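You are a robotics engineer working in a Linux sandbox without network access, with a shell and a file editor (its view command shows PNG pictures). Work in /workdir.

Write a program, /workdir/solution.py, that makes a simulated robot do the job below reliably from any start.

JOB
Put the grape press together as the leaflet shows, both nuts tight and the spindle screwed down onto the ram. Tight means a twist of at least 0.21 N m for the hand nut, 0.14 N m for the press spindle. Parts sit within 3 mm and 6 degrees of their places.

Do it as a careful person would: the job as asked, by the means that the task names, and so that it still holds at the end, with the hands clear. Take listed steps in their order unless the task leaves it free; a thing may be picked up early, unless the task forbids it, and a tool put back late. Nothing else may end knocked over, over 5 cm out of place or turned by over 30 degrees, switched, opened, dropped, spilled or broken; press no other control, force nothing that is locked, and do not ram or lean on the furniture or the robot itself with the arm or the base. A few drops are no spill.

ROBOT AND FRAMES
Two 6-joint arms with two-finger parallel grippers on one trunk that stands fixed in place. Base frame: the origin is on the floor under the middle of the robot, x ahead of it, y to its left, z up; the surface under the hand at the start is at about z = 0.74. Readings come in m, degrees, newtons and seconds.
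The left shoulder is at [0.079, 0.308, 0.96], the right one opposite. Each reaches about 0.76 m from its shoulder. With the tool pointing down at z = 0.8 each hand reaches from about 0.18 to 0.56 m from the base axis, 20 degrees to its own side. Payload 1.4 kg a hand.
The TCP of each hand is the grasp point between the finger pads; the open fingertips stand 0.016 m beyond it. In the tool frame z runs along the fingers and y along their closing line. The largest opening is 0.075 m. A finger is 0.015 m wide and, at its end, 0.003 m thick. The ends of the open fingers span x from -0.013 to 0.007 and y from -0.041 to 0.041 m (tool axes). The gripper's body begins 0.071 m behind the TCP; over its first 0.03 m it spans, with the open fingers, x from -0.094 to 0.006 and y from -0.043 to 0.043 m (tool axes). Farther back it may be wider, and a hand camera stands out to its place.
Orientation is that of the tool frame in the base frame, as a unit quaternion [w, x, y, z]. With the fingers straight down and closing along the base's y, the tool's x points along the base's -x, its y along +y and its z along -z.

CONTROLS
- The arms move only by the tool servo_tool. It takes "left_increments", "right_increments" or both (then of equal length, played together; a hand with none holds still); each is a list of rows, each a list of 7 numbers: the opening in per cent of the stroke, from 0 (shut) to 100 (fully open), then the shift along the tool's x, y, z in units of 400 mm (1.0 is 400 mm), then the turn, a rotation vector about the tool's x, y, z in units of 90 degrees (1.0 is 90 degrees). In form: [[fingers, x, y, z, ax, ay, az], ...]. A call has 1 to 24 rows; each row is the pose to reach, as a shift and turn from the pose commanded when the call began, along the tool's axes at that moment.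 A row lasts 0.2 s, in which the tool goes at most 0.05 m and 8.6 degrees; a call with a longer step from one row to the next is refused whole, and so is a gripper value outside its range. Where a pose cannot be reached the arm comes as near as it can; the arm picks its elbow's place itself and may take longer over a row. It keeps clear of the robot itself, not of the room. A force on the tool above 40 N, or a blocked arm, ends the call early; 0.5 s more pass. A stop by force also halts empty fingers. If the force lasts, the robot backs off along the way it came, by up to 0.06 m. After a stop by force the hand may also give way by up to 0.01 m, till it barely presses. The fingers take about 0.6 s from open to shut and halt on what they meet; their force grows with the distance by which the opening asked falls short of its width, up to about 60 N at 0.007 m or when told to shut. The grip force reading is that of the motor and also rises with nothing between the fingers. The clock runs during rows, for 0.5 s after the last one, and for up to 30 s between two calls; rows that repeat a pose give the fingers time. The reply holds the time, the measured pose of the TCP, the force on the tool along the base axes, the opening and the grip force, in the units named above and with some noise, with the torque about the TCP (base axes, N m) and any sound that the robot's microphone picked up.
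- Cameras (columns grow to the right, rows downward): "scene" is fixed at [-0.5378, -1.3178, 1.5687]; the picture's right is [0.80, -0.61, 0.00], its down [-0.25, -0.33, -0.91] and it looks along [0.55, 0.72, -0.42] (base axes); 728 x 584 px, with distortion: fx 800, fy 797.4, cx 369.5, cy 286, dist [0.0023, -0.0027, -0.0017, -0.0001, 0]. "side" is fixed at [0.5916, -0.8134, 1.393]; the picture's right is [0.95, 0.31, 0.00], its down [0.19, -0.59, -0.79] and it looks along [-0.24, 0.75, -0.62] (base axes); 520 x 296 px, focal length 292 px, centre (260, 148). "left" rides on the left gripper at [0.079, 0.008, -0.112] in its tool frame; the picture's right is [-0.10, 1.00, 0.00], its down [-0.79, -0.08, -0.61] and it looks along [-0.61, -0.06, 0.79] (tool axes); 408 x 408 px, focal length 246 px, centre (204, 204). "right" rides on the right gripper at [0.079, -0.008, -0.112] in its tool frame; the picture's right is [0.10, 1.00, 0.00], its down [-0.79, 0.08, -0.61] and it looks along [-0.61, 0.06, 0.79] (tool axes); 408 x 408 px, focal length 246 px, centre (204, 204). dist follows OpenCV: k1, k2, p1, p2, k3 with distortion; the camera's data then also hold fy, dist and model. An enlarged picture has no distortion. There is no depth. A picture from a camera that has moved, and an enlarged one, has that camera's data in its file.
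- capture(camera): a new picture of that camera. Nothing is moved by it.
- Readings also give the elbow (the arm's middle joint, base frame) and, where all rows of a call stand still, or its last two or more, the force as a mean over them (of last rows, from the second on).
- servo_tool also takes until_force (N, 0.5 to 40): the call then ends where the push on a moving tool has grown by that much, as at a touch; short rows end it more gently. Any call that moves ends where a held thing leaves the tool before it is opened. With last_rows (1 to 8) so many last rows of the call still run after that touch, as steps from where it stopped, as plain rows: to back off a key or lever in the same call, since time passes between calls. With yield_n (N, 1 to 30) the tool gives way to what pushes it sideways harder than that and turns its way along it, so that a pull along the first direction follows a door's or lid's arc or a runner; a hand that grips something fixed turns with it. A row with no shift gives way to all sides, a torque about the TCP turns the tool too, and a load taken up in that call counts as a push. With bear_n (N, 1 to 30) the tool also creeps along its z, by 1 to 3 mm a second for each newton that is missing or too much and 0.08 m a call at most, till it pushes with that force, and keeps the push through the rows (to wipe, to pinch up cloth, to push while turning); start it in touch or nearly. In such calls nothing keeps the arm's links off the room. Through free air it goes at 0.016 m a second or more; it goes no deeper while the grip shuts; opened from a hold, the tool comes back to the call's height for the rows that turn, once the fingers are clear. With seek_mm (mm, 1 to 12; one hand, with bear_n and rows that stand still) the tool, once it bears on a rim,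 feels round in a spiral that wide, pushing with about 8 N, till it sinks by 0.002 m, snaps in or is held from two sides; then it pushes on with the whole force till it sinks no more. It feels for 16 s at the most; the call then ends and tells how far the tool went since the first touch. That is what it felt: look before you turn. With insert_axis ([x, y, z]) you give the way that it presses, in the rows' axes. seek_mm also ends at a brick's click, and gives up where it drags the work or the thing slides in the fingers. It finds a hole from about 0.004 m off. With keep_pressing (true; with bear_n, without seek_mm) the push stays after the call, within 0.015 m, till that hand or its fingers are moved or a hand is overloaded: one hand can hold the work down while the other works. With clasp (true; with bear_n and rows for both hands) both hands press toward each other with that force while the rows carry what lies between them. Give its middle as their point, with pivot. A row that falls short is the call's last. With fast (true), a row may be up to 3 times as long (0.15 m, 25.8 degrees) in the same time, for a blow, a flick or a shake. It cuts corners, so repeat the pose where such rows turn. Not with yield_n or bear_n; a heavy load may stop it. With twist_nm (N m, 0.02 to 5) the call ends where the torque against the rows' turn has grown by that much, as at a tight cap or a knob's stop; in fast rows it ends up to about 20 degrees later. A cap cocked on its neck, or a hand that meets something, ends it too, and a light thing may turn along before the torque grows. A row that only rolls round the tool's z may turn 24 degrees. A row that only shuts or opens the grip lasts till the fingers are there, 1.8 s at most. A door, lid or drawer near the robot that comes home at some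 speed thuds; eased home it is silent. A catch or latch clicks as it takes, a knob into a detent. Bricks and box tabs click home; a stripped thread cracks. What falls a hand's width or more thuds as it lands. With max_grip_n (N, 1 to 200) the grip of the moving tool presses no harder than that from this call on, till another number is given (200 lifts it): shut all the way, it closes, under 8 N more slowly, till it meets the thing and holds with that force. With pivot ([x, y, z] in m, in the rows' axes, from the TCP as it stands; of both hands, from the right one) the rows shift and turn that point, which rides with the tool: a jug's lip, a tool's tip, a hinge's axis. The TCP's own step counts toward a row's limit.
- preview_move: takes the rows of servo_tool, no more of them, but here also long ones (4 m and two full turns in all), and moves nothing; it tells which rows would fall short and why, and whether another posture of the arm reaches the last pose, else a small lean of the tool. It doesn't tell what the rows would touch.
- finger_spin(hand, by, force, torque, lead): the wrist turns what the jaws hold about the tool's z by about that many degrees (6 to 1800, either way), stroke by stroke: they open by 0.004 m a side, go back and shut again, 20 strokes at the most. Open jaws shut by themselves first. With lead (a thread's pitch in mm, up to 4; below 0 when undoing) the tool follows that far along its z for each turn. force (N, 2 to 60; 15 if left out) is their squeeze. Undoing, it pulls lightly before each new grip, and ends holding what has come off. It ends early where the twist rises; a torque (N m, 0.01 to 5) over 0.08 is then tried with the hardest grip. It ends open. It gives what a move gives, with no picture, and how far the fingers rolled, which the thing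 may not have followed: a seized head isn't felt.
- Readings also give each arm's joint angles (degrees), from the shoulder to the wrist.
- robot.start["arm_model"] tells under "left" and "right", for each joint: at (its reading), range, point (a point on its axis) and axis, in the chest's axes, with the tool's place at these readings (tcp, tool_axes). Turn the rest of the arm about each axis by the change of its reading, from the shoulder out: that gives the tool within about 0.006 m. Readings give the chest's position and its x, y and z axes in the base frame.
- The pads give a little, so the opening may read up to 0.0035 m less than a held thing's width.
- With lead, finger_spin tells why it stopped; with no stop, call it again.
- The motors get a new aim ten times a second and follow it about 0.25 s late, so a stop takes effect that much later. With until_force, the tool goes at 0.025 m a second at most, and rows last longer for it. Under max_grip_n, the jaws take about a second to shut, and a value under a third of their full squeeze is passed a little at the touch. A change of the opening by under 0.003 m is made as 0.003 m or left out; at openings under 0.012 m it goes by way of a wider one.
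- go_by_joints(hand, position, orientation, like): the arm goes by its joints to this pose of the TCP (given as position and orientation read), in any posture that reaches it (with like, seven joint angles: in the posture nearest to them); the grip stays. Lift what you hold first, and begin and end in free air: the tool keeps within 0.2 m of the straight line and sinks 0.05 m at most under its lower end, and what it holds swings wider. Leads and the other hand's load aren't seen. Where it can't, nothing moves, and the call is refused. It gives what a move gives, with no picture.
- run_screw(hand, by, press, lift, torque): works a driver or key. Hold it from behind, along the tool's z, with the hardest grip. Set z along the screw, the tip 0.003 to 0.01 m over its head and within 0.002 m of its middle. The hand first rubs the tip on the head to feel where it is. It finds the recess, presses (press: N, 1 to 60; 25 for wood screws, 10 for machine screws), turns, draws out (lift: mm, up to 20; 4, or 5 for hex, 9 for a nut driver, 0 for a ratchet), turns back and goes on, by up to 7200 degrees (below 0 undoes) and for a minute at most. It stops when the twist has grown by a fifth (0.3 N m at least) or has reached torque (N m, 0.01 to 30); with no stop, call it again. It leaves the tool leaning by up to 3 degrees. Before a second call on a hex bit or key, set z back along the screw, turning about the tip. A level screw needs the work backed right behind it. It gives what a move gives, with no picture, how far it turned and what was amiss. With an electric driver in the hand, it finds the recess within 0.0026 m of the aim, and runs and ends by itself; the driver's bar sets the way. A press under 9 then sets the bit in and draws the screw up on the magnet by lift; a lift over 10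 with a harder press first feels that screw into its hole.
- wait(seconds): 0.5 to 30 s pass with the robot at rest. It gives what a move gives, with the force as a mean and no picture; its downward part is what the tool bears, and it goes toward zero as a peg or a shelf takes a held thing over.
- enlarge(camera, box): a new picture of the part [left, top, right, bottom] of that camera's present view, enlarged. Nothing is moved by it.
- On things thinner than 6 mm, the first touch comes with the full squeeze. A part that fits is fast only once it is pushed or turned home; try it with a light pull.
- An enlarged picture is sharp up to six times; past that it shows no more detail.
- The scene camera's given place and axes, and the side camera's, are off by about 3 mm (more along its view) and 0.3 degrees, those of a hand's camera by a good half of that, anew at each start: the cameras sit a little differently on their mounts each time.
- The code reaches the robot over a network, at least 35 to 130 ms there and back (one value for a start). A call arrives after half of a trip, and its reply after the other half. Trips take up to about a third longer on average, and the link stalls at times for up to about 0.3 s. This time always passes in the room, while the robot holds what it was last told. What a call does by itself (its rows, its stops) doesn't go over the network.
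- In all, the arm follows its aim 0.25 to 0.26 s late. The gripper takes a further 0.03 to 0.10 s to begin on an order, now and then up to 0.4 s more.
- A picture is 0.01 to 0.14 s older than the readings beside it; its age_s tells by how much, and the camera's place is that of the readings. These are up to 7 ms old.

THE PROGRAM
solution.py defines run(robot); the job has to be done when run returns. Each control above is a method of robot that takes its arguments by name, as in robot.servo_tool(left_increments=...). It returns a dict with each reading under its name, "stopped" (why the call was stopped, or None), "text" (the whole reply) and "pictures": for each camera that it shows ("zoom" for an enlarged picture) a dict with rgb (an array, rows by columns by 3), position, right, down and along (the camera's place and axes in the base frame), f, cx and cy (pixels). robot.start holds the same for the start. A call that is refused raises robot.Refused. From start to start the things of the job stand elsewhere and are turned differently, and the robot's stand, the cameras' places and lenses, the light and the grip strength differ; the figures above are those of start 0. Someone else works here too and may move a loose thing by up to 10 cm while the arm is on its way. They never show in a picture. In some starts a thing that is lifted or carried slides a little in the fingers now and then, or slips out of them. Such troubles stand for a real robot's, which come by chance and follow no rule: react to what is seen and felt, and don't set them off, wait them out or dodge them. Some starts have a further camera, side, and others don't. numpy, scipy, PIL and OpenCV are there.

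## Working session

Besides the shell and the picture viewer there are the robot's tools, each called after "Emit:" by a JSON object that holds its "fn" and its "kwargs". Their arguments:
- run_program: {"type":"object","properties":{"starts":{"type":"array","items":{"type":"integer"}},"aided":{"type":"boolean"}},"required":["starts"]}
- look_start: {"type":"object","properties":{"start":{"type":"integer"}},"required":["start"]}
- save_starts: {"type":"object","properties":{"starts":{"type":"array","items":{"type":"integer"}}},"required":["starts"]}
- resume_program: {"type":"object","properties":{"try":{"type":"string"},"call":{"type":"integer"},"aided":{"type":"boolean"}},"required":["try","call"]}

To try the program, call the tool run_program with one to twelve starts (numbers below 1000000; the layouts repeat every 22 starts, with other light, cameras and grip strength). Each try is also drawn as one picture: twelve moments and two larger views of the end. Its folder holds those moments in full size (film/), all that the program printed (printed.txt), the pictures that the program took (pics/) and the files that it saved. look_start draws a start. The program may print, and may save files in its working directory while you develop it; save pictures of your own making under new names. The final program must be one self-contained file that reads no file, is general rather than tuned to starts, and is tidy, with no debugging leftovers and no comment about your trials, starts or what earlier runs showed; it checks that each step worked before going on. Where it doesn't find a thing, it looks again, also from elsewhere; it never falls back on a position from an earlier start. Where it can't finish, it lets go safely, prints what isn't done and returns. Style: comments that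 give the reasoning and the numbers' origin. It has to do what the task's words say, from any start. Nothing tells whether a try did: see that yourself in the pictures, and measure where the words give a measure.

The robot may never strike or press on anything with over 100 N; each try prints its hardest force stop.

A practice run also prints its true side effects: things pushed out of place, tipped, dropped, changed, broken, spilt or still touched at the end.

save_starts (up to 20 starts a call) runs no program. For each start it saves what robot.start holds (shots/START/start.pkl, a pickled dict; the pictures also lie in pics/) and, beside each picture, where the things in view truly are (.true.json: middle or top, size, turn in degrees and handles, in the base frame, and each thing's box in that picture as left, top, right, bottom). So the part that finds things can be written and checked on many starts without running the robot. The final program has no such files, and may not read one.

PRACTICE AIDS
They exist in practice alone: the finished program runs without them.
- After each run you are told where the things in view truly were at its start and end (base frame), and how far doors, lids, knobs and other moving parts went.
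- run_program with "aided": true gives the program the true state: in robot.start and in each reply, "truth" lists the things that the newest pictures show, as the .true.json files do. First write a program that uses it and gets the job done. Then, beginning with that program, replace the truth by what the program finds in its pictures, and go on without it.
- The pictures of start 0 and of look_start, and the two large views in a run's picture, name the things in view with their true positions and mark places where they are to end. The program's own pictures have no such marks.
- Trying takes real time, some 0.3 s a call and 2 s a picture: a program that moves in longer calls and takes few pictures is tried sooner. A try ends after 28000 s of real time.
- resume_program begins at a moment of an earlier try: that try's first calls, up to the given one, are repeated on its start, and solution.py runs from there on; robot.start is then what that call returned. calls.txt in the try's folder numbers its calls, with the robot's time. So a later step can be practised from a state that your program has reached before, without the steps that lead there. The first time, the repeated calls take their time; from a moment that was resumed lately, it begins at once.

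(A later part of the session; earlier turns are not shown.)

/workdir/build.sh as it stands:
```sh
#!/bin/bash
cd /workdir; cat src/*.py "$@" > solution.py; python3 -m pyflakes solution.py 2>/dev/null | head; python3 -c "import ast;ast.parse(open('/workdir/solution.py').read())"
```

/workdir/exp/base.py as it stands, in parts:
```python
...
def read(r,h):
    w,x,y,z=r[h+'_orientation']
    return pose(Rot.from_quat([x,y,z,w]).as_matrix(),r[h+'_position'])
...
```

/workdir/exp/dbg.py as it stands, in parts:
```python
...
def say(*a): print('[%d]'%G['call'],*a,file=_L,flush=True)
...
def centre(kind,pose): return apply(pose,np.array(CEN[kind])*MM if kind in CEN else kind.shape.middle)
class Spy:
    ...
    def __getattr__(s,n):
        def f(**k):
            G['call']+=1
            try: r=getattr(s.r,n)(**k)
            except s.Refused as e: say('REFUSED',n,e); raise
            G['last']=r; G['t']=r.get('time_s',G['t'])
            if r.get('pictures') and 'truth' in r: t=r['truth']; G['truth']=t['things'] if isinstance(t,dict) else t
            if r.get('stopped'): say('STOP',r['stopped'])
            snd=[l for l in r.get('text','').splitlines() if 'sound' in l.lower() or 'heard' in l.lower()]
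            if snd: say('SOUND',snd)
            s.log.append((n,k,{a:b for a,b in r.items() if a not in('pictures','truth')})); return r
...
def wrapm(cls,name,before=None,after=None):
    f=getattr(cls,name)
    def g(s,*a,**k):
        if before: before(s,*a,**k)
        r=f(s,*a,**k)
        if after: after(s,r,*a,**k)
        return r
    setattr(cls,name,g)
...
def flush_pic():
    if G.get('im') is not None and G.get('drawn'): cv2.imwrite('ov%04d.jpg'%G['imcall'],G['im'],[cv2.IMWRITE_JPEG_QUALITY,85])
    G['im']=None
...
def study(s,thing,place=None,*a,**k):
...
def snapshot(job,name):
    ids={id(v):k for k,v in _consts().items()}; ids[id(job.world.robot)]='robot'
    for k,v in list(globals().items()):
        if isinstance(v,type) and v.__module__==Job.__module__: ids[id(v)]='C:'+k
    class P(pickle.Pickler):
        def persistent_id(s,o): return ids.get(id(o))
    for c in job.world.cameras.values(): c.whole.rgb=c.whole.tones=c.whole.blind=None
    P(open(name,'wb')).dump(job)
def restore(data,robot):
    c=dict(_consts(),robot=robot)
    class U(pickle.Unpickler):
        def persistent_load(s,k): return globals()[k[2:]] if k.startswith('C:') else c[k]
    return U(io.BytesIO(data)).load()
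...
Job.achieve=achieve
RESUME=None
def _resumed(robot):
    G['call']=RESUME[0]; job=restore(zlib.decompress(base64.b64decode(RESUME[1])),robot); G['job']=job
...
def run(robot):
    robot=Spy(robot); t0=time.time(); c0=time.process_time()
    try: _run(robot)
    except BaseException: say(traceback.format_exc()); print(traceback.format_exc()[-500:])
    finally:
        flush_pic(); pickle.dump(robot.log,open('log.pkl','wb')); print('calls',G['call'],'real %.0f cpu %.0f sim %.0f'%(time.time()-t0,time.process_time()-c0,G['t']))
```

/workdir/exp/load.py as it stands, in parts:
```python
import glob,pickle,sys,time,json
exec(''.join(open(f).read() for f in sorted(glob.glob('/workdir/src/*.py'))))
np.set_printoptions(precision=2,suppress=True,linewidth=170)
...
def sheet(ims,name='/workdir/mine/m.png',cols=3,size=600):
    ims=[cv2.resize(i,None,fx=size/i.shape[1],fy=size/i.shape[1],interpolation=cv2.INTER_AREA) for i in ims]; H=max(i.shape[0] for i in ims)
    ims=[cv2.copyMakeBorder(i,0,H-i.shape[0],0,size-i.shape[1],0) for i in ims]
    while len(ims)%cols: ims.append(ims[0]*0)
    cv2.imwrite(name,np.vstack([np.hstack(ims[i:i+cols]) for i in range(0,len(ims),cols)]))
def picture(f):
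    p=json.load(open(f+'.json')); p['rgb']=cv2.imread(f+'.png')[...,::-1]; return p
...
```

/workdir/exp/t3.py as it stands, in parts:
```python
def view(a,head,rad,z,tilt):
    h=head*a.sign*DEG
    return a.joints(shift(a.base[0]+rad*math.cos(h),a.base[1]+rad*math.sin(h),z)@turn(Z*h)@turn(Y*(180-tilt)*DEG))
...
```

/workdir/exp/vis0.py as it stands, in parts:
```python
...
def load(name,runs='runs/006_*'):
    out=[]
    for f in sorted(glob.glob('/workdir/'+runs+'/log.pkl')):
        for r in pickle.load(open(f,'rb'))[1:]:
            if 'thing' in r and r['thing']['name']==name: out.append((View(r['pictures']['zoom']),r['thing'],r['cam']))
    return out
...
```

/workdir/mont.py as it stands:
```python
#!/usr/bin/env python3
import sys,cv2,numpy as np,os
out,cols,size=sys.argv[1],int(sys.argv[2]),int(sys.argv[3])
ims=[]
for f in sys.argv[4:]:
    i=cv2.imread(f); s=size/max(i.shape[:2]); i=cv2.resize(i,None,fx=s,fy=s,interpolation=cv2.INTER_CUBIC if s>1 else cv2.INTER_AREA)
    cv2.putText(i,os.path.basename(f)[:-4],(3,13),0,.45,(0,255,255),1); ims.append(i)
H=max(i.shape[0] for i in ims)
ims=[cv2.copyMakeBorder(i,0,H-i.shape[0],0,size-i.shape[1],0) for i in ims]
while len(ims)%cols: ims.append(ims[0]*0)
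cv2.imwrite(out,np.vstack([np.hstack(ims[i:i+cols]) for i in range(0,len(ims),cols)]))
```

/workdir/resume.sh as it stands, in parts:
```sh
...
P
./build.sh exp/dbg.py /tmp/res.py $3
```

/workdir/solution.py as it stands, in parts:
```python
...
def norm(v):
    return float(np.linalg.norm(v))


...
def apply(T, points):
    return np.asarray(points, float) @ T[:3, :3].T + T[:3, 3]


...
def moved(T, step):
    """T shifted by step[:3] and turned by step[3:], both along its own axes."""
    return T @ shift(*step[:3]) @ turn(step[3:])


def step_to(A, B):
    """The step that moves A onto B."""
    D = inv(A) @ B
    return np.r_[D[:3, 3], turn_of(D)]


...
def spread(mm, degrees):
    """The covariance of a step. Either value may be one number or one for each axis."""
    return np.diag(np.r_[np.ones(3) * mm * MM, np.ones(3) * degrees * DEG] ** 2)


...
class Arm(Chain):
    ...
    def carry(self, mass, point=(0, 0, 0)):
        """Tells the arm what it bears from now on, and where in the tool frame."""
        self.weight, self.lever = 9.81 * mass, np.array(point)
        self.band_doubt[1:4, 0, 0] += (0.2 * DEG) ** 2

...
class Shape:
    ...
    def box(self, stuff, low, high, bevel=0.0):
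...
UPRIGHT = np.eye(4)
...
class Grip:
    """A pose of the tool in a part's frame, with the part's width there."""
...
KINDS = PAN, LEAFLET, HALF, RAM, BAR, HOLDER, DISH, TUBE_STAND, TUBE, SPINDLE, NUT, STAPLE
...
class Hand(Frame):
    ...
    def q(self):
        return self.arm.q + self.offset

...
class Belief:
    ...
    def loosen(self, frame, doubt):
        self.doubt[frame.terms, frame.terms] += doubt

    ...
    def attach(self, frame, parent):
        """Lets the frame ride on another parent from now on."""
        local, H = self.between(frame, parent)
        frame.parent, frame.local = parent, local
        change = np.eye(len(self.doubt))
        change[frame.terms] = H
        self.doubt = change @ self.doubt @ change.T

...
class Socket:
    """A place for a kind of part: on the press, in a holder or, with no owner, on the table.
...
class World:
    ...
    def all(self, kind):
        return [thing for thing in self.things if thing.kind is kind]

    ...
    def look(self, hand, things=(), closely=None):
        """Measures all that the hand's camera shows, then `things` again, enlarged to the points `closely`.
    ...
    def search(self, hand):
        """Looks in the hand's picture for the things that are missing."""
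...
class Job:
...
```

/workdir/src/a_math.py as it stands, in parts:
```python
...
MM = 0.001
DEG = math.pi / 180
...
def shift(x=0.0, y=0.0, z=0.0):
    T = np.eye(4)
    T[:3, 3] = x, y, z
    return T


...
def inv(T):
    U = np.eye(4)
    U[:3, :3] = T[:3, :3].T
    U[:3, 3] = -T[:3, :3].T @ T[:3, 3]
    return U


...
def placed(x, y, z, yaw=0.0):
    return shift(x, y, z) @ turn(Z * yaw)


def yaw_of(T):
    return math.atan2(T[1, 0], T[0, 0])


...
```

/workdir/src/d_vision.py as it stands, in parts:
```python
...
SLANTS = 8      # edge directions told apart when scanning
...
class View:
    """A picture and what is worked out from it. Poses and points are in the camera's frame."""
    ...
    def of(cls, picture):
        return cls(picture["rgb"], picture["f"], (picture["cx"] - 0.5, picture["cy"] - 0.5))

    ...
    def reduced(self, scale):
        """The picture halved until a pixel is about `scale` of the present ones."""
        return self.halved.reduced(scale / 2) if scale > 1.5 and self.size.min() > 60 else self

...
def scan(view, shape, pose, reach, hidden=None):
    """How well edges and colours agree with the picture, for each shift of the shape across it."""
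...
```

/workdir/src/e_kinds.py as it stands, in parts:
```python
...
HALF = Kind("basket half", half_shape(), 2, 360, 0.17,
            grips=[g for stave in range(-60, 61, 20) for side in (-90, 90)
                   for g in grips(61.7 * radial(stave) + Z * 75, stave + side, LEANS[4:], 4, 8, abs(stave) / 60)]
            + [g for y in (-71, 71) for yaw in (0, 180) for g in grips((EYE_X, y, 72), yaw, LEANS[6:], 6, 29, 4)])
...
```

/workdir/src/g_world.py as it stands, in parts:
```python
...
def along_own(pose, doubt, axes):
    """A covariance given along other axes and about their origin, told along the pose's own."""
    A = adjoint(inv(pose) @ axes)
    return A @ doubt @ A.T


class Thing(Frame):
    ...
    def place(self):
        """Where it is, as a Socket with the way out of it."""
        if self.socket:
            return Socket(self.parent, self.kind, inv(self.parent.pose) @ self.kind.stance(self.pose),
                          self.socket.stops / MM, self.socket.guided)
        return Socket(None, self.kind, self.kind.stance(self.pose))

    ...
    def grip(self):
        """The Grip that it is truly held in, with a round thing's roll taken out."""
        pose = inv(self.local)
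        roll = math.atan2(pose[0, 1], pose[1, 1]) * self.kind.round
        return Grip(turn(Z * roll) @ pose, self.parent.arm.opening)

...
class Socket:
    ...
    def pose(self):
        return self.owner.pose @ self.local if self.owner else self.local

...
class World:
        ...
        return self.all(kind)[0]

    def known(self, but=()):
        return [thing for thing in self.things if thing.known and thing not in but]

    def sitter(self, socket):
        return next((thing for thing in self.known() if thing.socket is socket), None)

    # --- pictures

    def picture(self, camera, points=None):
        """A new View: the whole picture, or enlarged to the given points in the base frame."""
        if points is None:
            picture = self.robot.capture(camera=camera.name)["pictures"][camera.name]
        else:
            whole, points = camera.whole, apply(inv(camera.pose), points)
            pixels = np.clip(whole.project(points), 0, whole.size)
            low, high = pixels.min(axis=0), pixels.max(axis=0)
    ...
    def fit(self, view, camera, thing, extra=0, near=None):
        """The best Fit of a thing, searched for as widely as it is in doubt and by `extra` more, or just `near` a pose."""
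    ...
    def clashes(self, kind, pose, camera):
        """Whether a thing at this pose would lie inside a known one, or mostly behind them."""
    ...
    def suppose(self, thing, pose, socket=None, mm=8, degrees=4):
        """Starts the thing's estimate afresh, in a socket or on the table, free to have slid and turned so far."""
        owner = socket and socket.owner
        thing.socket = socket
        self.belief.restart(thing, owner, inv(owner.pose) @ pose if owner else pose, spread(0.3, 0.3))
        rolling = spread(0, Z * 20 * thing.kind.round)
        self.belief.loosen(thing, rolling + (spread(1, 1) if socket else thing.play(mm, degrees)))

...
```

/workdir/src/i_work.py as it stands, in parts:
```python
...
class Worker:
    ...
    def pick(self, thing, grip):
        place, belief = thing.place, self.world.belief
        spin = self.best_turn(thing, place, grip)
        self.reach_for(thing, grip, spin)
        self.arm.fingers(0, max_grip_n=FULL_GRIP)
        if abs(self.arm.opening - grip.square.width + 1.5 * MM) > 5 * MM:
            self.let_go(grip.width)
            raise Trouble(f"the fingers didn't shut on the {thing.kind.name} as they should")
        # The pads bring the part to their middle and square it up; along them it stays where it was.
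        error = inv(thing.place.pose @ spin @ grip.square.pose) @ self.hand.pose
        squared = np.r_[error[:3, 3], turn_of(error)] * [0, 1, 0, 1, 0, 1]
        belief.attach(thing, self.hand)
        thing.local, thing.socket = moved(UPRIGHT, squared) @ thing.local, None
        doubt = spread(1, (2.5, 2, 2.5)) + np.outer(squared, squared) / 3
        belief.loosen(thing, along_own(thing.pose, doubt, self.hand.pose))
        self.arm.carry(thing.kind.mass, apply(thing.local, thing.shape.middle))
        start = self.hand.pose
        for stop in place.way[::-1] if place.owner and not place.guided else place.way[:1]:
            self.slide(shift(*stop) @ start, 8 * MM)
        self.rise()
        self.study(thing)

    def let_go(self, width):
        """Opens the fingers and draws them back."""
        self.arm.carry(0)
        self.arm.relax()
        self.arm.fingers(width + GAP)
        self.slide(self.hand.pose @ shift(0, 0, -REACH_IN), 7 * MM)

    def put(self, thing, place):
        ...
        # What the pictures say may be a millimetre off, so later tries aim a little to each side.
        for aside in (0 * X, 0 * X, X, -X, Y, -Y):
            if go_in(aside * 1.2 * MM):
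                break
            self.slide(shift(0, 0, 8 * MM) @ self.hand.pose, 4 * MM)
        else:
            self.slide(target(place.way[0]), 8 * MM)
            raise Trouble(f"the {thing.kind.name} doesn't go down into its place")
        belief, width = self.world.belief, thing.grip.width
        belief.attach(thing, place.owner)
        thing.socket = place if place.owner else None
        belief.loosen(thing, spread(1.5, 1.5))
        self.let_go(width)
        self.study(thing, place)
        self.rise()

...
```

View /workdir/mine/m.png

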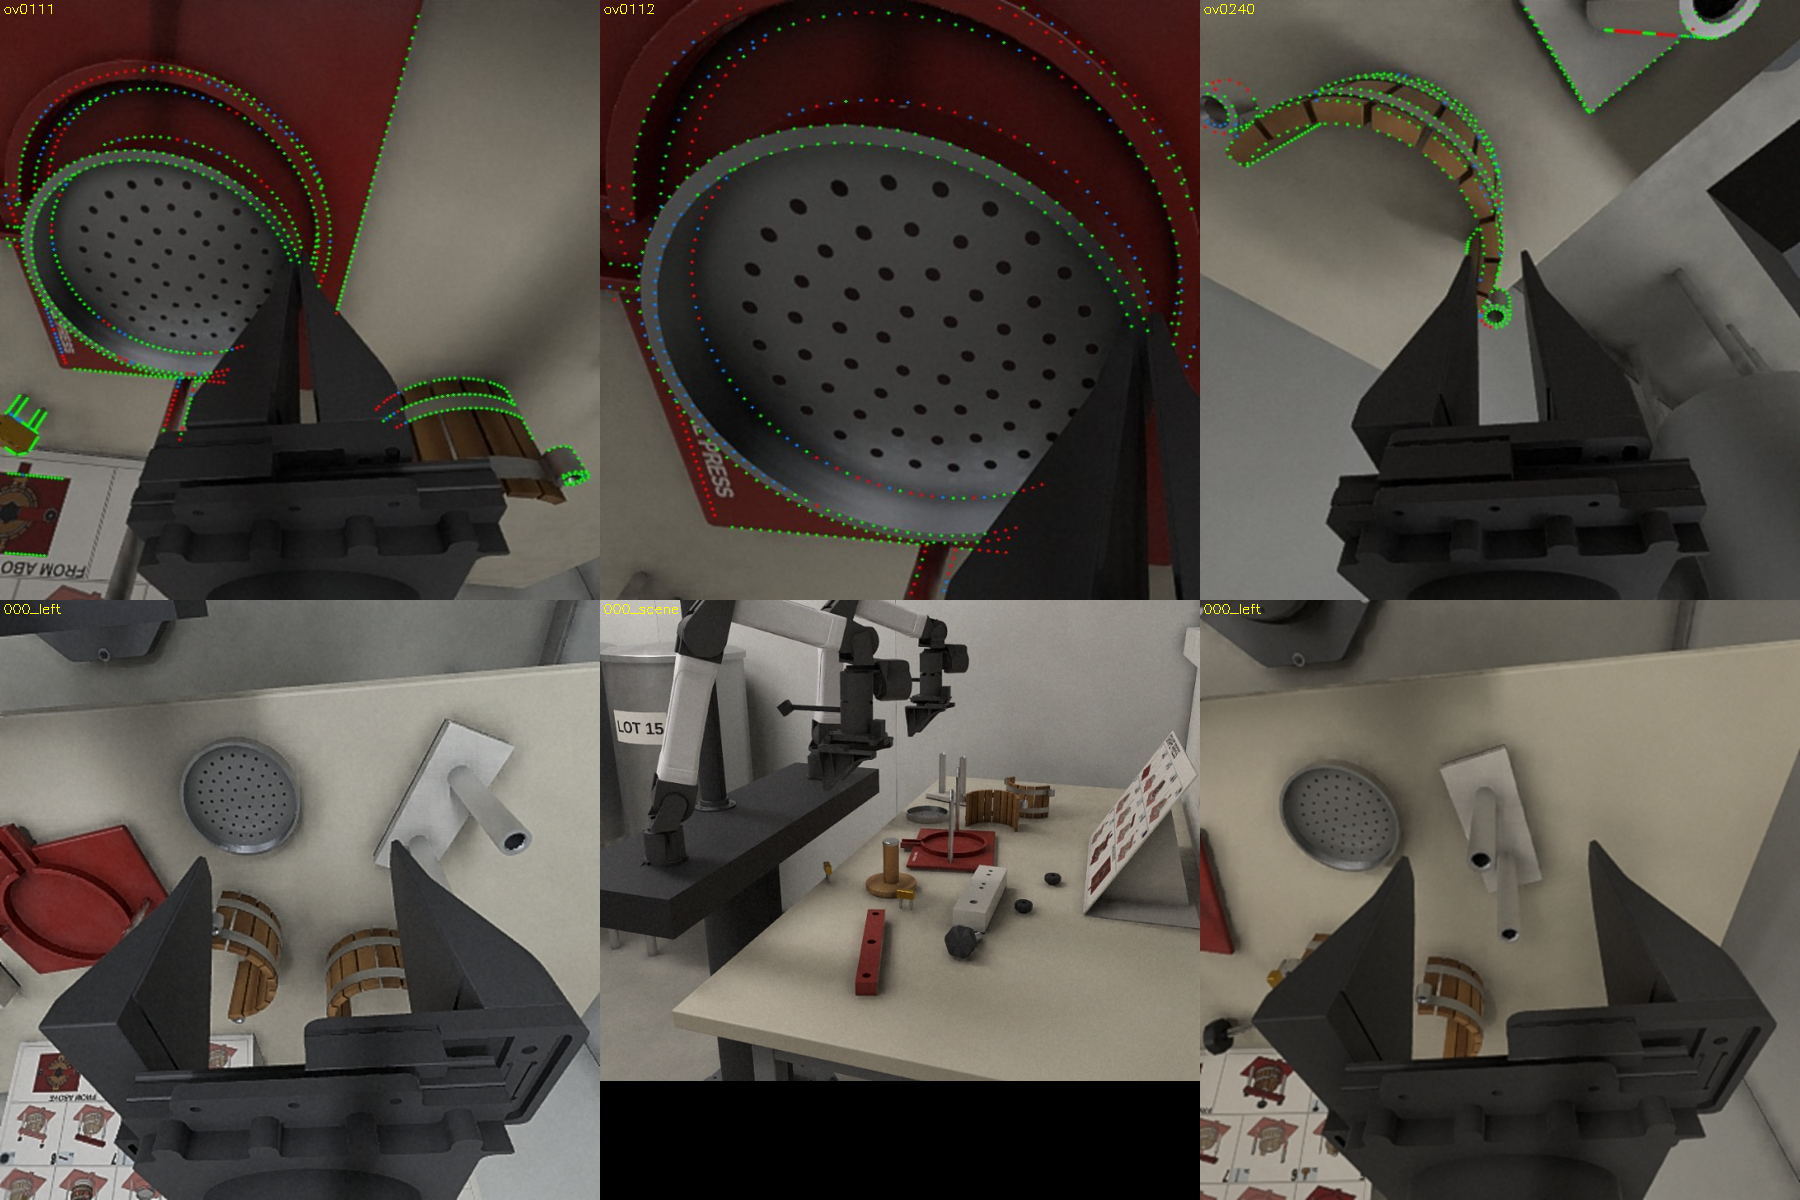

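```bash
cd /workdir && cat runs/019_start1/pics/005_left.json; ls runs/019_start1/pics/*.png | wc -l; python3 - <<'E'
import pickle
L=pickle.load(open('/workdir/runs/019_start1/log.pkl','rb'))
print(sum(n in('capture','enlarge') for n,k,r in L), [ (n,list(r)) for n,k,r in L if n=='enlarge'][0])
E
ls runs/019_start1/pics/*.png | sed -n '1,14p' | xargs -n1 basename | tr '\n' ' '; sed -n 1,12p runs/019_start1/calls.txt | tr '\n' ';'; cat exp/t_det.py; ls -la runs/019_start1/job*; du -sh runs/019_start0; df -h /workdir | tail -1
```

```text
{"position": [0.1895, 0.2458, 1.1128], "right": [0.5072, 0.8616, -0.0175], "down": [0.6927, -0.3955, 0.6033], "along": [0.5129, -0.318, -0.7974], "f": 246.2, "cx": 204.0, "cy": 204.0, "age_s": 0.022}411
407 ('enlarge', ['stopped', 'text', '2.14 times; it has an f, cx and cy of its own'])
000_left.png 000_right.png 000_scene.png 000_side.png 005_left.png 006_left.png 007_zoom.png 008_zoom.png 010_zoom.png 011_zoom.png 012_zoom.png 014_zoom.png 015_zoom.png 016_zoom.png 1 2.6 s servo_tool;2 6.2 s servo_tool;3 9.3 s servo_tool;4 9.4 s capture;5 9.5 s capture;6 10.9 s enlarge;7 12.7 s enlarge;8 13.7 s enlarge;9 14.4 s enlarge;10 27.7 s enlarge;11 27.8 s enlarge;12 28.7 s enlarge;exec(open('/workdir/exp/load.py').read())
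NAMES={'press pan':PAN,'strainer dish':DISH,'basket half':HALF,'brass staple':STAPLE,'spacer tube':TUBE,'press ram':RAM,'crossbar':BAR,'hand nut':NUT,'press spindle':SPINDLE,'spacer holder':TUBE_STAND,'press parts holder':HOLDER,'press leaflet':LEAFLET}
CEN={PAN:(0,-14,85),HALF:(32,0,42.5),LEAFLET:(0,159,-19.5)}
def centre(kind,pose): return apply(pose,np.array(CEN[kind])*MM if kind in CEN else kind.shape.middle)
def miss(kind,pose,T):
    c=[t for t in T if NAMES[t['name']] is kind]
    if not c: return np.full(3,np.nan),0
    t=min(c,key=lambda t:norm(centre(kind,pose)-t['centre'])); d=(yaw_of(pose)/DEG-t['yaw'])
    return (centre(kind,pose)-t['centre'])*1000,0 if kind.round else (d+kind.period/2)%kind.period-kind.period/2
class Fake:
    def capture(s,camera): return {'pictures':{camera:s.v['pic']}}
    def enlarge(s,camera,box):
        s.n+=1; p=s.v['pic']; k=408/(box[2]-box[0]); im=cv2.resize(p['rgb'],None,fx=3,fy=3,interpolation=cv2.INTER_CUBIC)
        big=s.v['big']['rgb'].astype(float)
        for y in(0,408):
            for x in(0,408,816): t=big[y:y+408,x:x+408]; im[y:y+408,x:x+408]=np.clip(t*im[y:y+408,x:x+408].mean((0,1))/t.mean((0,1)),0,255)
        im=cv2.resize(im[box[1]*3:box[3]*3,box[0]*3:box[2]*3],(408,408),interpolation=cv2.INTER_AREA if k<3 else cv2.INTER_CUBIC)
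        return {'pictures':{'zoom':dict(p,rgb=im,f=p['f']*k,cx=(p['cx']-box[0])*k,cy=(p['cy']-box[1])*k)}}
SEEN=set(); VERB='-v' in sys.argv
_c=World.confirm
def confirm(s,thing,camera,rivals):
    FITS.clear(); r=_c(s,thing,camera,rivals); z=max(FITS,key=lambda f:f.merit); fit=rivals[0][0]; e,y=miss(thing.kind,camera.pose@z.pose,T)
    if VERB or r!=(norm(e)<30 or (thing.kind is LEAFLET and r)): print('   ',i,thing.kind.name,'first %.2f %.2f %.2f'%(fit.share,fit.support,fit.colour),'zoom %.2f %.2f'%(z.support,z.colour),r,e.round(),round(y),bool(thing.socket))
    return r
FITS=[]
World.confirm=confirm
_f=World.fit
def fi(s,*a,**k):
    global LAST
    LAST=_f(s,*a,**k); FITS.append(LAST); return LAST
World.fit=fi
if __name__=='__main__':
  for s in map(int,[a for a in sys.argv[1:] if a[0]!='-']):
    st,o,T=survey(s); R=Fake(); R.start=st; R.n=0; w=World(R); t0=time.time(); ims=[]; SEEN.clear()
    park=np.array([50,-14.46,107.1,77.36,0,0])*DEG
    for h in w.hands: h.arm.q=park*[h.arm.sign,1,1,1,1,1]
    for i,v in enumerate(o):
        R.v=v; hand=w.hands[v['side']=='right']; cam=w.cameras[hand]; cam.parent.arm.opening=v['opening']
        if i==6: w.hands[0].arm.q=park
        k0=w.known(); w.look(hand); lost=[t.kind.name for t in k0 if not t.known]; lost and print('   lost',i,lost); w.search(hand); view=w.picture(cam)
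        im=None
        if VERB: print(i,hand.offset/DEG,step_to(cam.given,cam.local)[:3]/MM)
        for t in w.known(): im=draw(view,t.shape,inv(cam.pose)@t.pose,w.cover(cam,t.shape,inv(cam.pose)@t.pose,[t]),im,k=2)
        ims.append(draw(view,fingers_shape(v['opening']),inv(cam.local),None,im,(0,255,255),k=2)[:600])
    print('start',s,'%.0f s'%(time.time()-t0),R.n,'zooms; missing',[t.kind.name for t in w.things if not t.known])
    print('   ',' '.join('%s%s/%d'%(t.kind.name[-4:],miss(t.kind,t.pose,T)[0].round().astype(int).tolist(),miss(t.kind,t.pose,T)[1]) for t in w.known() if t.kind is not LEAFLET and norm(miss(t.kind,t.pose,T)[0])>18).replace(', ',','))
    sheet(ims,'/workdir/mine/det%d.png'%s,cols=4,size=400)
-rw-r--r-- 1 agent agent 184276 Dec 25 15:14 runs/019_start1/job0123.pkl
-rw-r--r-- 1 agent agent 184373 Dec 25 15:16 runs/019_start1/job0254.pkl
-rw-r--r-- 1 agent agent 184388 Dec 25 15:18 runs/019_start1/job0389.pkl
147M	runs/019_start0
/dev/vda        252G  2.5G   79G   4% /
```

```bash
cd /workdir && mkdir -p old && cp -r src old/src019 && python3 - <<'E'
s=open('src/i_work.py').read()
a=s.index("        # The pads bring the part to their middle")
b=s.index("        start = self.hand.pose\n")
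s=s[:a]+"        self.world.grasp(self.hand, thing, grip.square)\n"+s[b:]
s=s.replace("        place, belief = thing.place, self.world.belief\n","        place = thing.place\n")
a=s.index("        belief, width = self.world.belief, thing.grip.width")
b=s.index("        self.let_go(width)")
s=s[:a]+"        width = thing.grip.width\n        self.world.release(thing, place)\n"+s[b:]
open('src/i_work.py','w').write(s)
s=open('src/g_world.py').read()
s=s.replace('''    # --- pictures
''','''    def grasp(self, hand, thing, grip):
        """The pads bring a part to their middle and square it up; along them it stays where it was."""
        error = min((step_to(thing.place.pose @ S @ grip.pose, hand.pose) for S in thing.kind.turns), key=norm)
        squared = error * [0, 1, 0, 1, 0, 1]
        self.belief.attach(thing, hand)
        thing.local, thing.socket = moved(UPRIGHT, squared) @ thing.local, None
        doubt = spread(1, (2.5, 2, 2.5)) + np.outer(squared, squared) / 3
        self.belief.loosen(thing, along_own(thing.pose, doubt, hand.pose))
        hand.arm.carry(thing.kind.mass, apply(thing.local, thing.shape.middle))

    def release(self, thing, place):
        self.belief.attach(thing, place.owner)
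        thing.socket = place if place.owner else None
        self.belief.loosen(thing, spread(1.5, 1.5))

    # --- pictures
''')
open('src/g_world.py','w').write(s)

s=open('exp/dbg.py').read()
s=s.replace("            if r.get('stopped'): say(","""            if r.get('pictures'):
                p=next(iter(r['pictures'].values())); G['npic']=G.get('npic',-1)+1; G.setdefault('pics',[]).append((G['npic'],{a:b for a,b in p.items() if a!='rgb'},k.get('box'),G['call']))
            if r.get('stopped'): say(""")
s=s.replace("RESUME=None\n",'''EV=[]
def _code(place):
    job=G['job']
    if place is None: return None
    if place.owner is None: return ('table',KINDS.index(place.kind),place.local)
    for i,r in enumerate(job.world.racks):
        if r is place: return ('rack',i)
    for i,st in enumerate(job.steps):
        for j,g in enumerate(st):
            if g is place: return ('goal',i,j)
            if getattr(g,'start',None) is place: return ('start',i,j)
def _th(t): return (KINDS.index(t.kind),t.middle,t.held)
def event(cls,name,enc):
    f=getattr(cls,name)
    def g(s,*a,**k):
        if G.get('inev'): return f(s,*a,**k)
        w=G['job'].world; G['inev']=1; G['pics']=[]; e=dict(name=name,call=G['call'],arms=[(h.arm.q.copy(),h.arm.read.copy(),h.arm.opening) for h in w.hands],**enc(s,*a,**k))
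        try: return f(s,*a,**k)
        finally: G['inev']=0; e['pics']=G['pics']; e['truth']=G['truth']; EV.append(e)
    setattr(cls,name,g)
event(World,'look',lambda s,h,*a:dict(side=h.arm.side))
event(World,'search',lambda s,h,*a:dict(side=h.arm.side))
event(Worker,'study',lambda s,t,p=None:dict(side=s.arm.side,thing=_th(t),place=_code(p)))
event(World,'grasp',lambda s,h,t,g:dict(side=h.arm.side,thing=_th(t),grip=g.pose))
event(World,'release',lambda s,t,p:dict(thing=_th(t),place=_code(p)))
wrapm(Job,'__init__',None,lambda s,r,robot:G.update(job=s))
RESUME=None
''')
s=s.replace("pickle.dump(robot.log,open('log.pkl','wb'));","pickle.dump(robot.log,open('log.pkl','wb')); pickle.dump((robot.start,EV),open('events.pkl','wb'));")
s=s.replace("print(traceback.format_exc()[-500:])","print(traceback.format_exc()[-120:])")
open('exp/dbg.py','w').write(s)
open('exp/exact.py','w').write('''import sys,os,pickle,glob,json,cv2
run=sys.argv[1]; os.chdir('/workdir/runs/'+run); L=pickle.load(open('log.pkl','rb')); F=[f[:-4] for f in sorted(glob.glob('pics/*.png')) if '/000_' not in f]
st=pickle.load(open('/workdir/shots/%s/start.pkl'%run.split('start')[1],'rb'))
os.makedirs('/tmp/ex'+run,exist_ok=True); here=os.getcwd(); os.chdir('/tmp/ex'+run)
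class Rb:
    class Refused(Exception): pass
    start=st
    def __getattr__(s,n):
        def f(**k):
            m,kk,r=L.pop(0); assert m==n,(m,n,len(L)); r=dict(r)
            if n in('capture','enlarge'):
                g=here+'/'+F.pop(0); p=json.load(open(g+'.json')); p['rgb']=cv2.imread(g+'.png')[...,::-1]; r['pictures']={k['camera'] if n=='capture' else 'zoom':p}
            return r
        return f
ns={'__name__':'sol'}; exec(open('/workdir/solution.py').read(),ns); ns['run'](Rb()); os.system('cp events.pkl '+here)
''')
E
./build.sh exp/dbg.py; export OMP_NUM_THREADS=1 OPENBLAS_NUM_THREADS=1; (time python3 exp/exact.py 019_start7) 2>&1 | tail -12
```

```text
T314 the basket half isn't seen where it should be
T314 giving up
ne 2191, in do
  File "<string>", line 2325, in achieve
  File "<string>", line 2202, in achieve
sol.Trouble: giving up

calls 314 real 136 cpu 135 sim 346

real	2m16.224s
user	2m14.378s
sys	0m0.977s
```

```bash
cd /workdir && export OMP_NUM_THREADS=1 OPENBLAS_NUM_THREADS=1; cp solution.py /tmp/sol019.py; sed -i "s#open('/workdir/solution.py')#open(sys.argv[2] if len(sys.argv)>2 else '/workdir/solution.py')#" exp/exact.py; (python3 exp/exact.py 019_start0 /tmp/sol019.py; python3 exp/exact.py 019_start4 /tmp/sol019.py) >/tmp/e0.log 2>&1 &
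cd /workdir; python3 exp/exact.py 019_start1 /tmp/sol019.py >/tmp/e1.log 2>&1 &
cat > /workdir/exp/bench.py <<'E'
# bench.py RUN [from to] : open-loop replay of the vision events of a run with the present sources
import sys,os,glob,pickle,json,time
run_name=[a for a in sys.argv[1:] if 'start' in a][0]; nums=[int(a) for a in sys.argv[1:] if a.isdigit()]; LO,HI=(nums+[0,99999][len(nums):])
D='/workdir/runs/'+run_name; O='/tmp/b_'+run_name; os.makedirs(O,exist_ok=True); os.chdir(O)
for f in glob.glob('ov*.jpg'): os.remove(f)
exec(''.join(open(f).read() for f in sorted(glob.glob('/workdir/src/*.py')))+open('/workdir/exp/dbg.py').read())
for a in sys.argv[1:]:
    if a.endswith('.py') and 'bench' not in a: exec(open('/workdir/'+a).read())
F=[f for f in sorted(glob.glob(D+'/pics/*.png')) if '/000_' not in f]; st,events=pickle.load(open(D+'/events.pkl','rb'))
class Rb:
    start=st
    def get(s,p): G['call']=p[3]; return dict(p[1],rgb=cv2.imread(F[p[0]])[...,::-1])
    def capture(s,camera):
        c=[p for p in s.pics if p[2] is None]; p=c[min(s.n,len(c)-1)]; s.n+=1; s.whole=s.get(p); return {'pictures':{camera:s.whole}}
    def enlarge(s,camera,box):
        c=[p for p in s.pics if p[2] is not None]; d=lambda p:np.abs(np.subtract(p[2],box)).max()
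        if c and d(min(c,key=d))<(0.3 if s.name=='search' else 9)*(box[2]-box[0]): return {'pictures':{'zoom':s.get(min(c,key=d))}}
        p=s.whole; k=408/(box[2]-box[0]); im=cv2.resize(p['rgb'][box[1]:box[3],box[0]:box[2]],(408,408),interpolation=cv2.INTER_CUBIC)
        return {'pictures':{'zoom':dict(p,rgb=im,f=p['f']*k,cx=(p['cx']-box[0])*k,cy=(p['cy']-box[1])*k)}}
R=Rb(); job=Job(R); G['inev']=1; t0=time.time(); first=0
snaps=sorted(f for f in glob.glob('/tmp/snap_%s_*.pkl'%run_name) if int(f[-8:-4])<=LO)
if snaps and LO: job=restore(open(snaps[-1],'rb').read(),R); first=int(snaps[-1][-8:-4]); G['job']=job
w=job.world
def thing(c):
    cand=[t for t in w.all(KINDS[c[0]]) if t.known]
    if not cand: return None
    return min(cand,key=lambda t:norm(t.middle-c[1])-(t.held and c[2]))
def place(c):
    if c is None: return None
    if c[0]=='table': return Socket(None,KINDS[c[1]],c[2])
    if c[0]=='rack': return w.racks[c[1]]
    g=job.steps[c[1]][c[2]]; return g.start if c[0]=='start' else g
last=None
for e in events:
    if e['call']<first or e['call']>HI: continue
    if e['name']=='study' and not e['thing'][2] and last!='study' and last!='release' and not LO: snapshot(job,'/tmp/snap_%s_%04d.pkl'%(run_name,e['call']))
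    last=e['name']
    if e['name']=='search' and all(t.known for t in w.things): continue
    for h,(q,read,o) in zip(w.hands,e['arms']): h.arm.q,h.arm.read,h.arm.opening=q,read,o
    R.pics,R.n,R.name=e['pics'],0,e['name']; G['call']=e['call']; G['truth']=e['truth']; hand=w.hands[e.get('side')=='right']
    t=thing(e['thing']) if 'thing' in e else 1
    if t is None: say('no thing',e['name'],KINDS[e['thing'][0]].name); continue
    try:
        if e['name']=='look': w.look(hand)
        elif e['name']=='search': w.search(hand); say('search: missing',[t.kind.name for t in w.things if not t.known])
        elif e['name']=='study': job.workers[hand].study(t,place(e['place']))
        elif e['name']=='grasp': say('PICK',t.kind.name); w.grasp(hand,t,Grip(e['grip'],0))
        elif e['name']=='release': say('RELEASE',t.kind.name); w.release(t,place(e['place']))
    except Trouble: pass
flush_pic(); print('%.0f s'%(time.time()-t0))
E
sleep 420; tail -n2 /tmp/e0.log /tmp/e1.log; ls /workdir/runs/019*/events.pkl
```

```text
==> /tmp/e0.log <==

calls 480 real 181 cpu 178 sim 504

==> /tmp/e1.log <==
/workdir/runs/019_start0/events.pkl
/workdir/runs/019_start4/events.pkl
/workdir/runs/019_start7/events.pkl
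```

```bash
cd /workdir && sleep 30; python3 - <<'E'
import pickle,glob,subprocess
for r,n in (('019_start1',9),('019_start4',3)):
    st,ev=pickle.load(open(f'runs/{r}/events.pkl','rb')); F=[f for f in sorted(glob.glob(f'runs/{r}/pics/*.png')) if '/000_' not in f]
    S=[e for e in ev if e['name']=='search' and e['side']=='left'][:14]
    sel=[0,3,4,5,6,8,9] if n==9 else [0,4,5,6,8]
    print(r,[(S[i]['call']) for i in sel]); globals().setdefault('fs',[]).extend(F[S[i]['pics'][0][0]] for i in sel)
subprocess.run(['python3','mont.py','mine/m.png','4','450']+fs)
E
```

```text
019_start1 [4, 31, 34, 37, 97, 104, 107]
019_start4 [4, 36, 39, 92, 98]
```

View /workdir/mine/m.png

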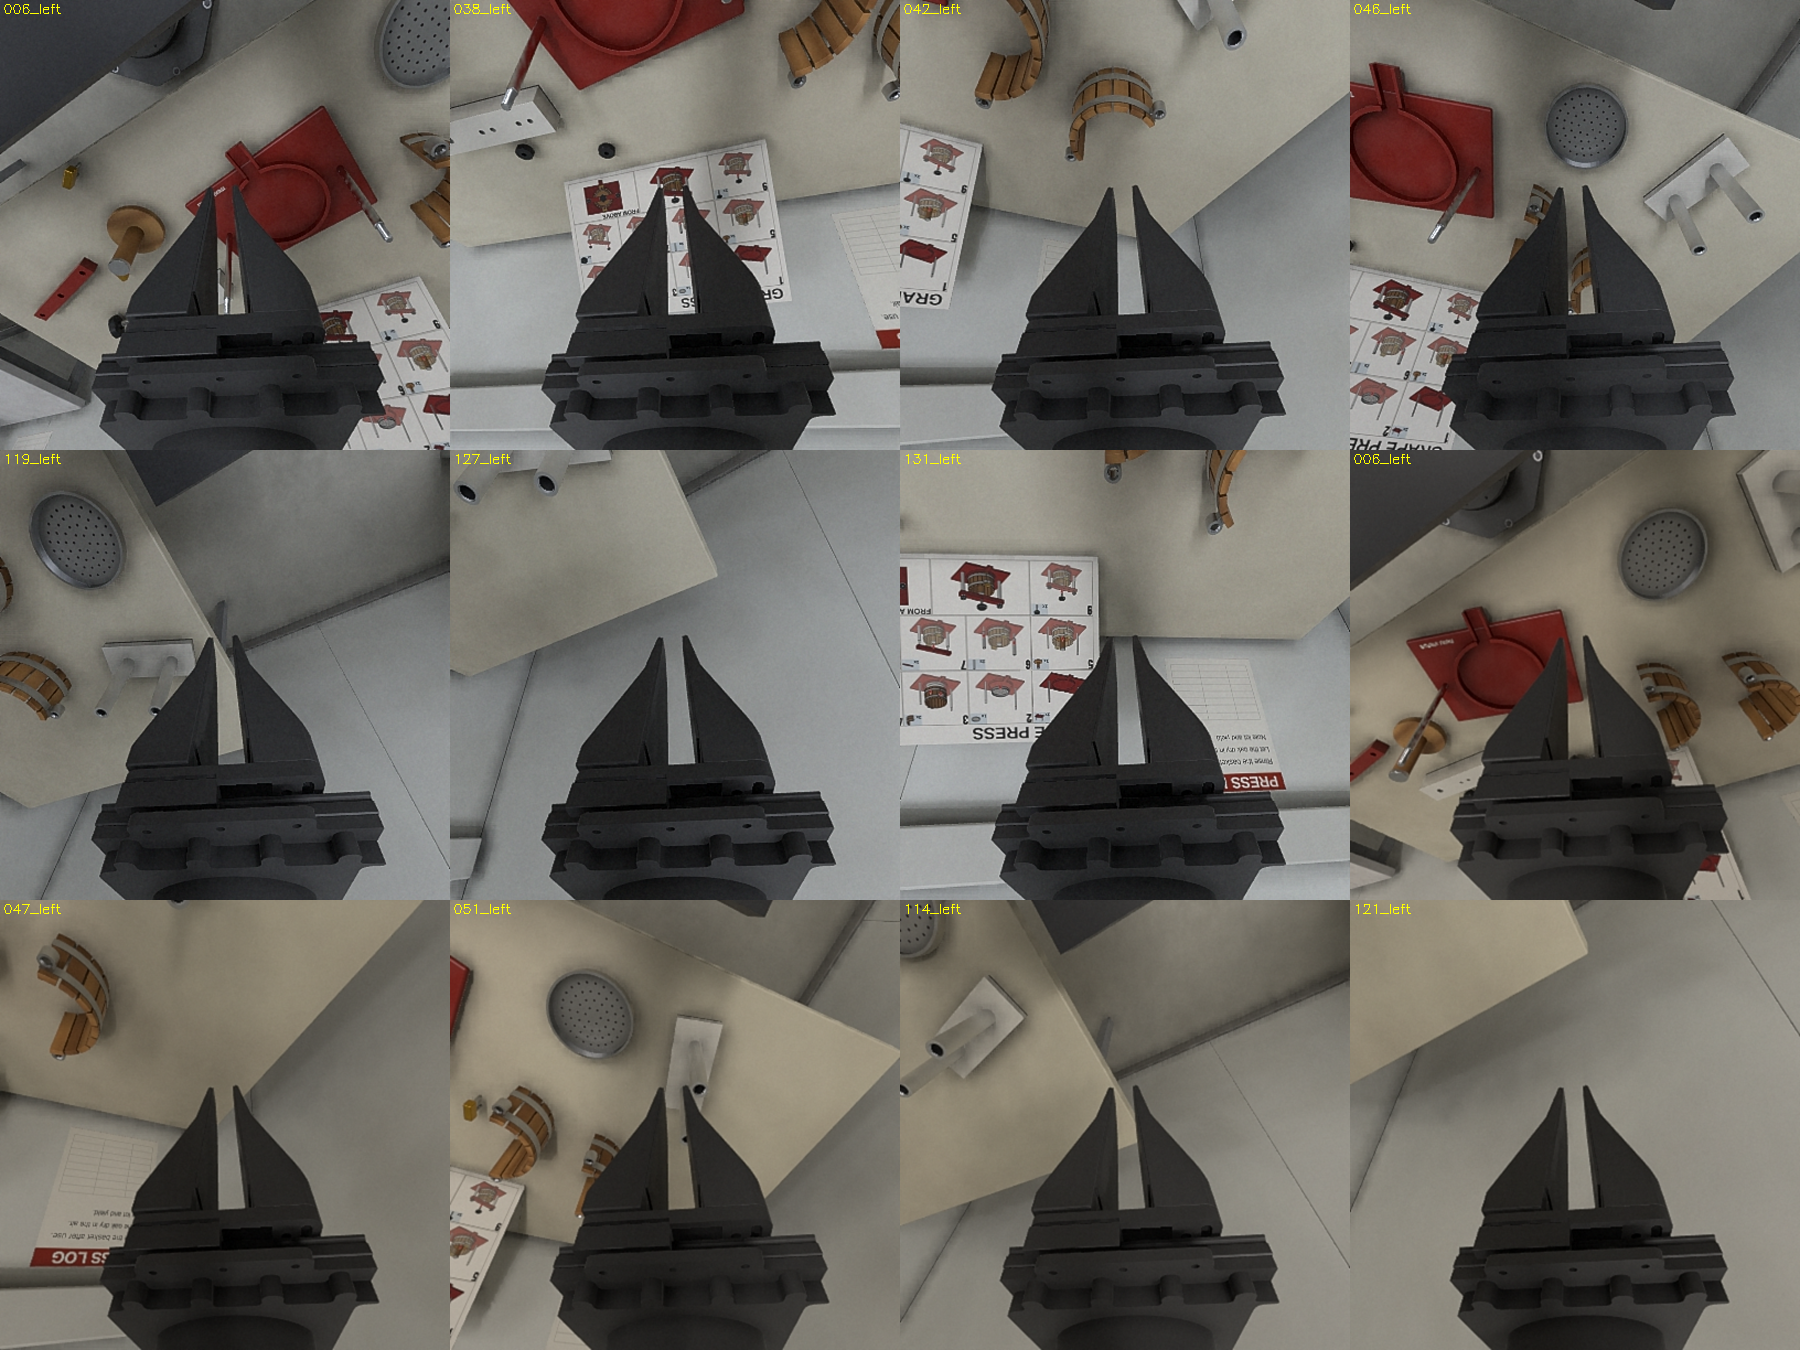

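```bash
cd /workdir && export OMP_NUM_THREADS=1 OPENBLAS_NUM_THREADS=1; cat > exp/x_prop.py <<'E'
_p=World.propose
def propose(s,view,camera,kind):
    r=_p(s,view,camera,kind)
    if kind is HALF and G['call']>33:
        for P in r:
            th=[t for t in s.all(kind) if not t.known][0]; s.suppose(th,P); f=s.fit(view,camera,th); print(G['call'],centre(kind,P)/MM,round(yaw_of(P)/DEG),'%.2f %.2f %.2f'%(f.share,f.support,f.colour),round(yaw_of(camera.pose@f.pose)/DEG))
        th=[t for t in s.all(kind) if not t.known][0]; P=placed(.525,.531,.74,-124*DEG)@shift(-.032,0,0); s.suppose(th,P); f=s.fit(view,camera,th); print('true','%.2f %.2f %.2f'%(f.share,f.support,f.colour),centre(kind,camera.pose@f.pose)/MM,s.clashes(kind,P,camera))
        sh=kind.shape; g=inv(camera.pose)@P; sc=view.focal/apply(g,sh.middle)[2]; lv=view.reduced(sh.radius*sc/26); e,c=scan(lv,sh,g,10); print(e.max(),c.max(),(e+.4*c).max(),lv.size)
    return r
World.propose=propose
E
python3 exp/bench.py 019_start1 0 35 exp/x_prop.py; cut -c1-150 /tmp/b_019_start1/say.txt | tail -8
```

```text
true 1.00 0.92 0.55 [521.6 529.9 781.8] False
0.21610276 0.66939384 0.47740912 [204 204]
89 s
[23]   confirm staple True 0.95 0.43 [ 413.6 -125.   758.7] None
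[23] search: missing ['leaflet', 'basket half', 'basket half', 'strainer dish', 'spacer holder', 'spacer tube', 'spacer tube', 'spindle', 'nut']
[27]   confirm leaflet True 0.99 0.44 [733.   33.8 789. ] None
[28]   confirm spindle False 0.80 0.39 [ 500.3 -554.   756.9] None
[29]   confirm nut True 0.98 0.78 [647.2  77.9 748.9] None
[29] search: missing ['basket half', 'basket half', 'strainer dish', 'spacer holder', 'spacer tube', 'spacer tube', 'spindle']
[32] search: missing ['basket half', 'basket half', 'strainer dish', 'spacer holder', 'spacer tube', 'spacer tube', 'spindle']
[35] search: missing ['basket half', 'basket half', 'strainer dish', 'spacer holder', 'spacer tube', 'spacer tube', 'spindle']
```

```bash
cd /workdir && python3 - <<'E'
exec(open('/workdir/exp/load.py').read())
ims=[]
for f in ('runs/019_start1/pics/042_left','runs/019_start4/pics/051_left','runs/019_start7/pics/'+sorted(x[:-4] for x in __import__('os').listdir('runs/019_start7/pics') if x.endswith('left.png'))[-3]):
    v=View.of(picture(f)); L=v.layers
    ims+=[v.rgb.astype('u1')[:220,:,::-1],(np.dstack([L[SLANTS+2],L[SLANTS+1],L[SLANTS]])*255).astype('u1')[:220]]
    hsv=cv2.cvtColor(v.rgb/255,cv2.COLOR_RGB2HSV); m=hsv[...,1]>.45; print(np.percentile(hsv[m],[5,25,50,75,95],axis=0).T)
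sheet(ims,cols=2,size=816)
E
```

```text
[[  1.97  28.12  30.    31.07 300.  ]
 [  0.46   0.5    0.54   0.58   0.91]
 [  0.01   0.27   0.34   0.39   0.46]]
[[ 4.39 26.67 28.85 30.   37.27]
 [ 0.48  0.56  0.61  0.67  0.76]
 [ 0.23  0.29  0.36  0.43  0.48]]
[[26.47 28.12 29.3  30.53 32.5 ]
 [ 0.47  0.52  0.56  0.59  0.75]
 [ 0.11  0.22  0.28  0.35  0.4 ]]
```

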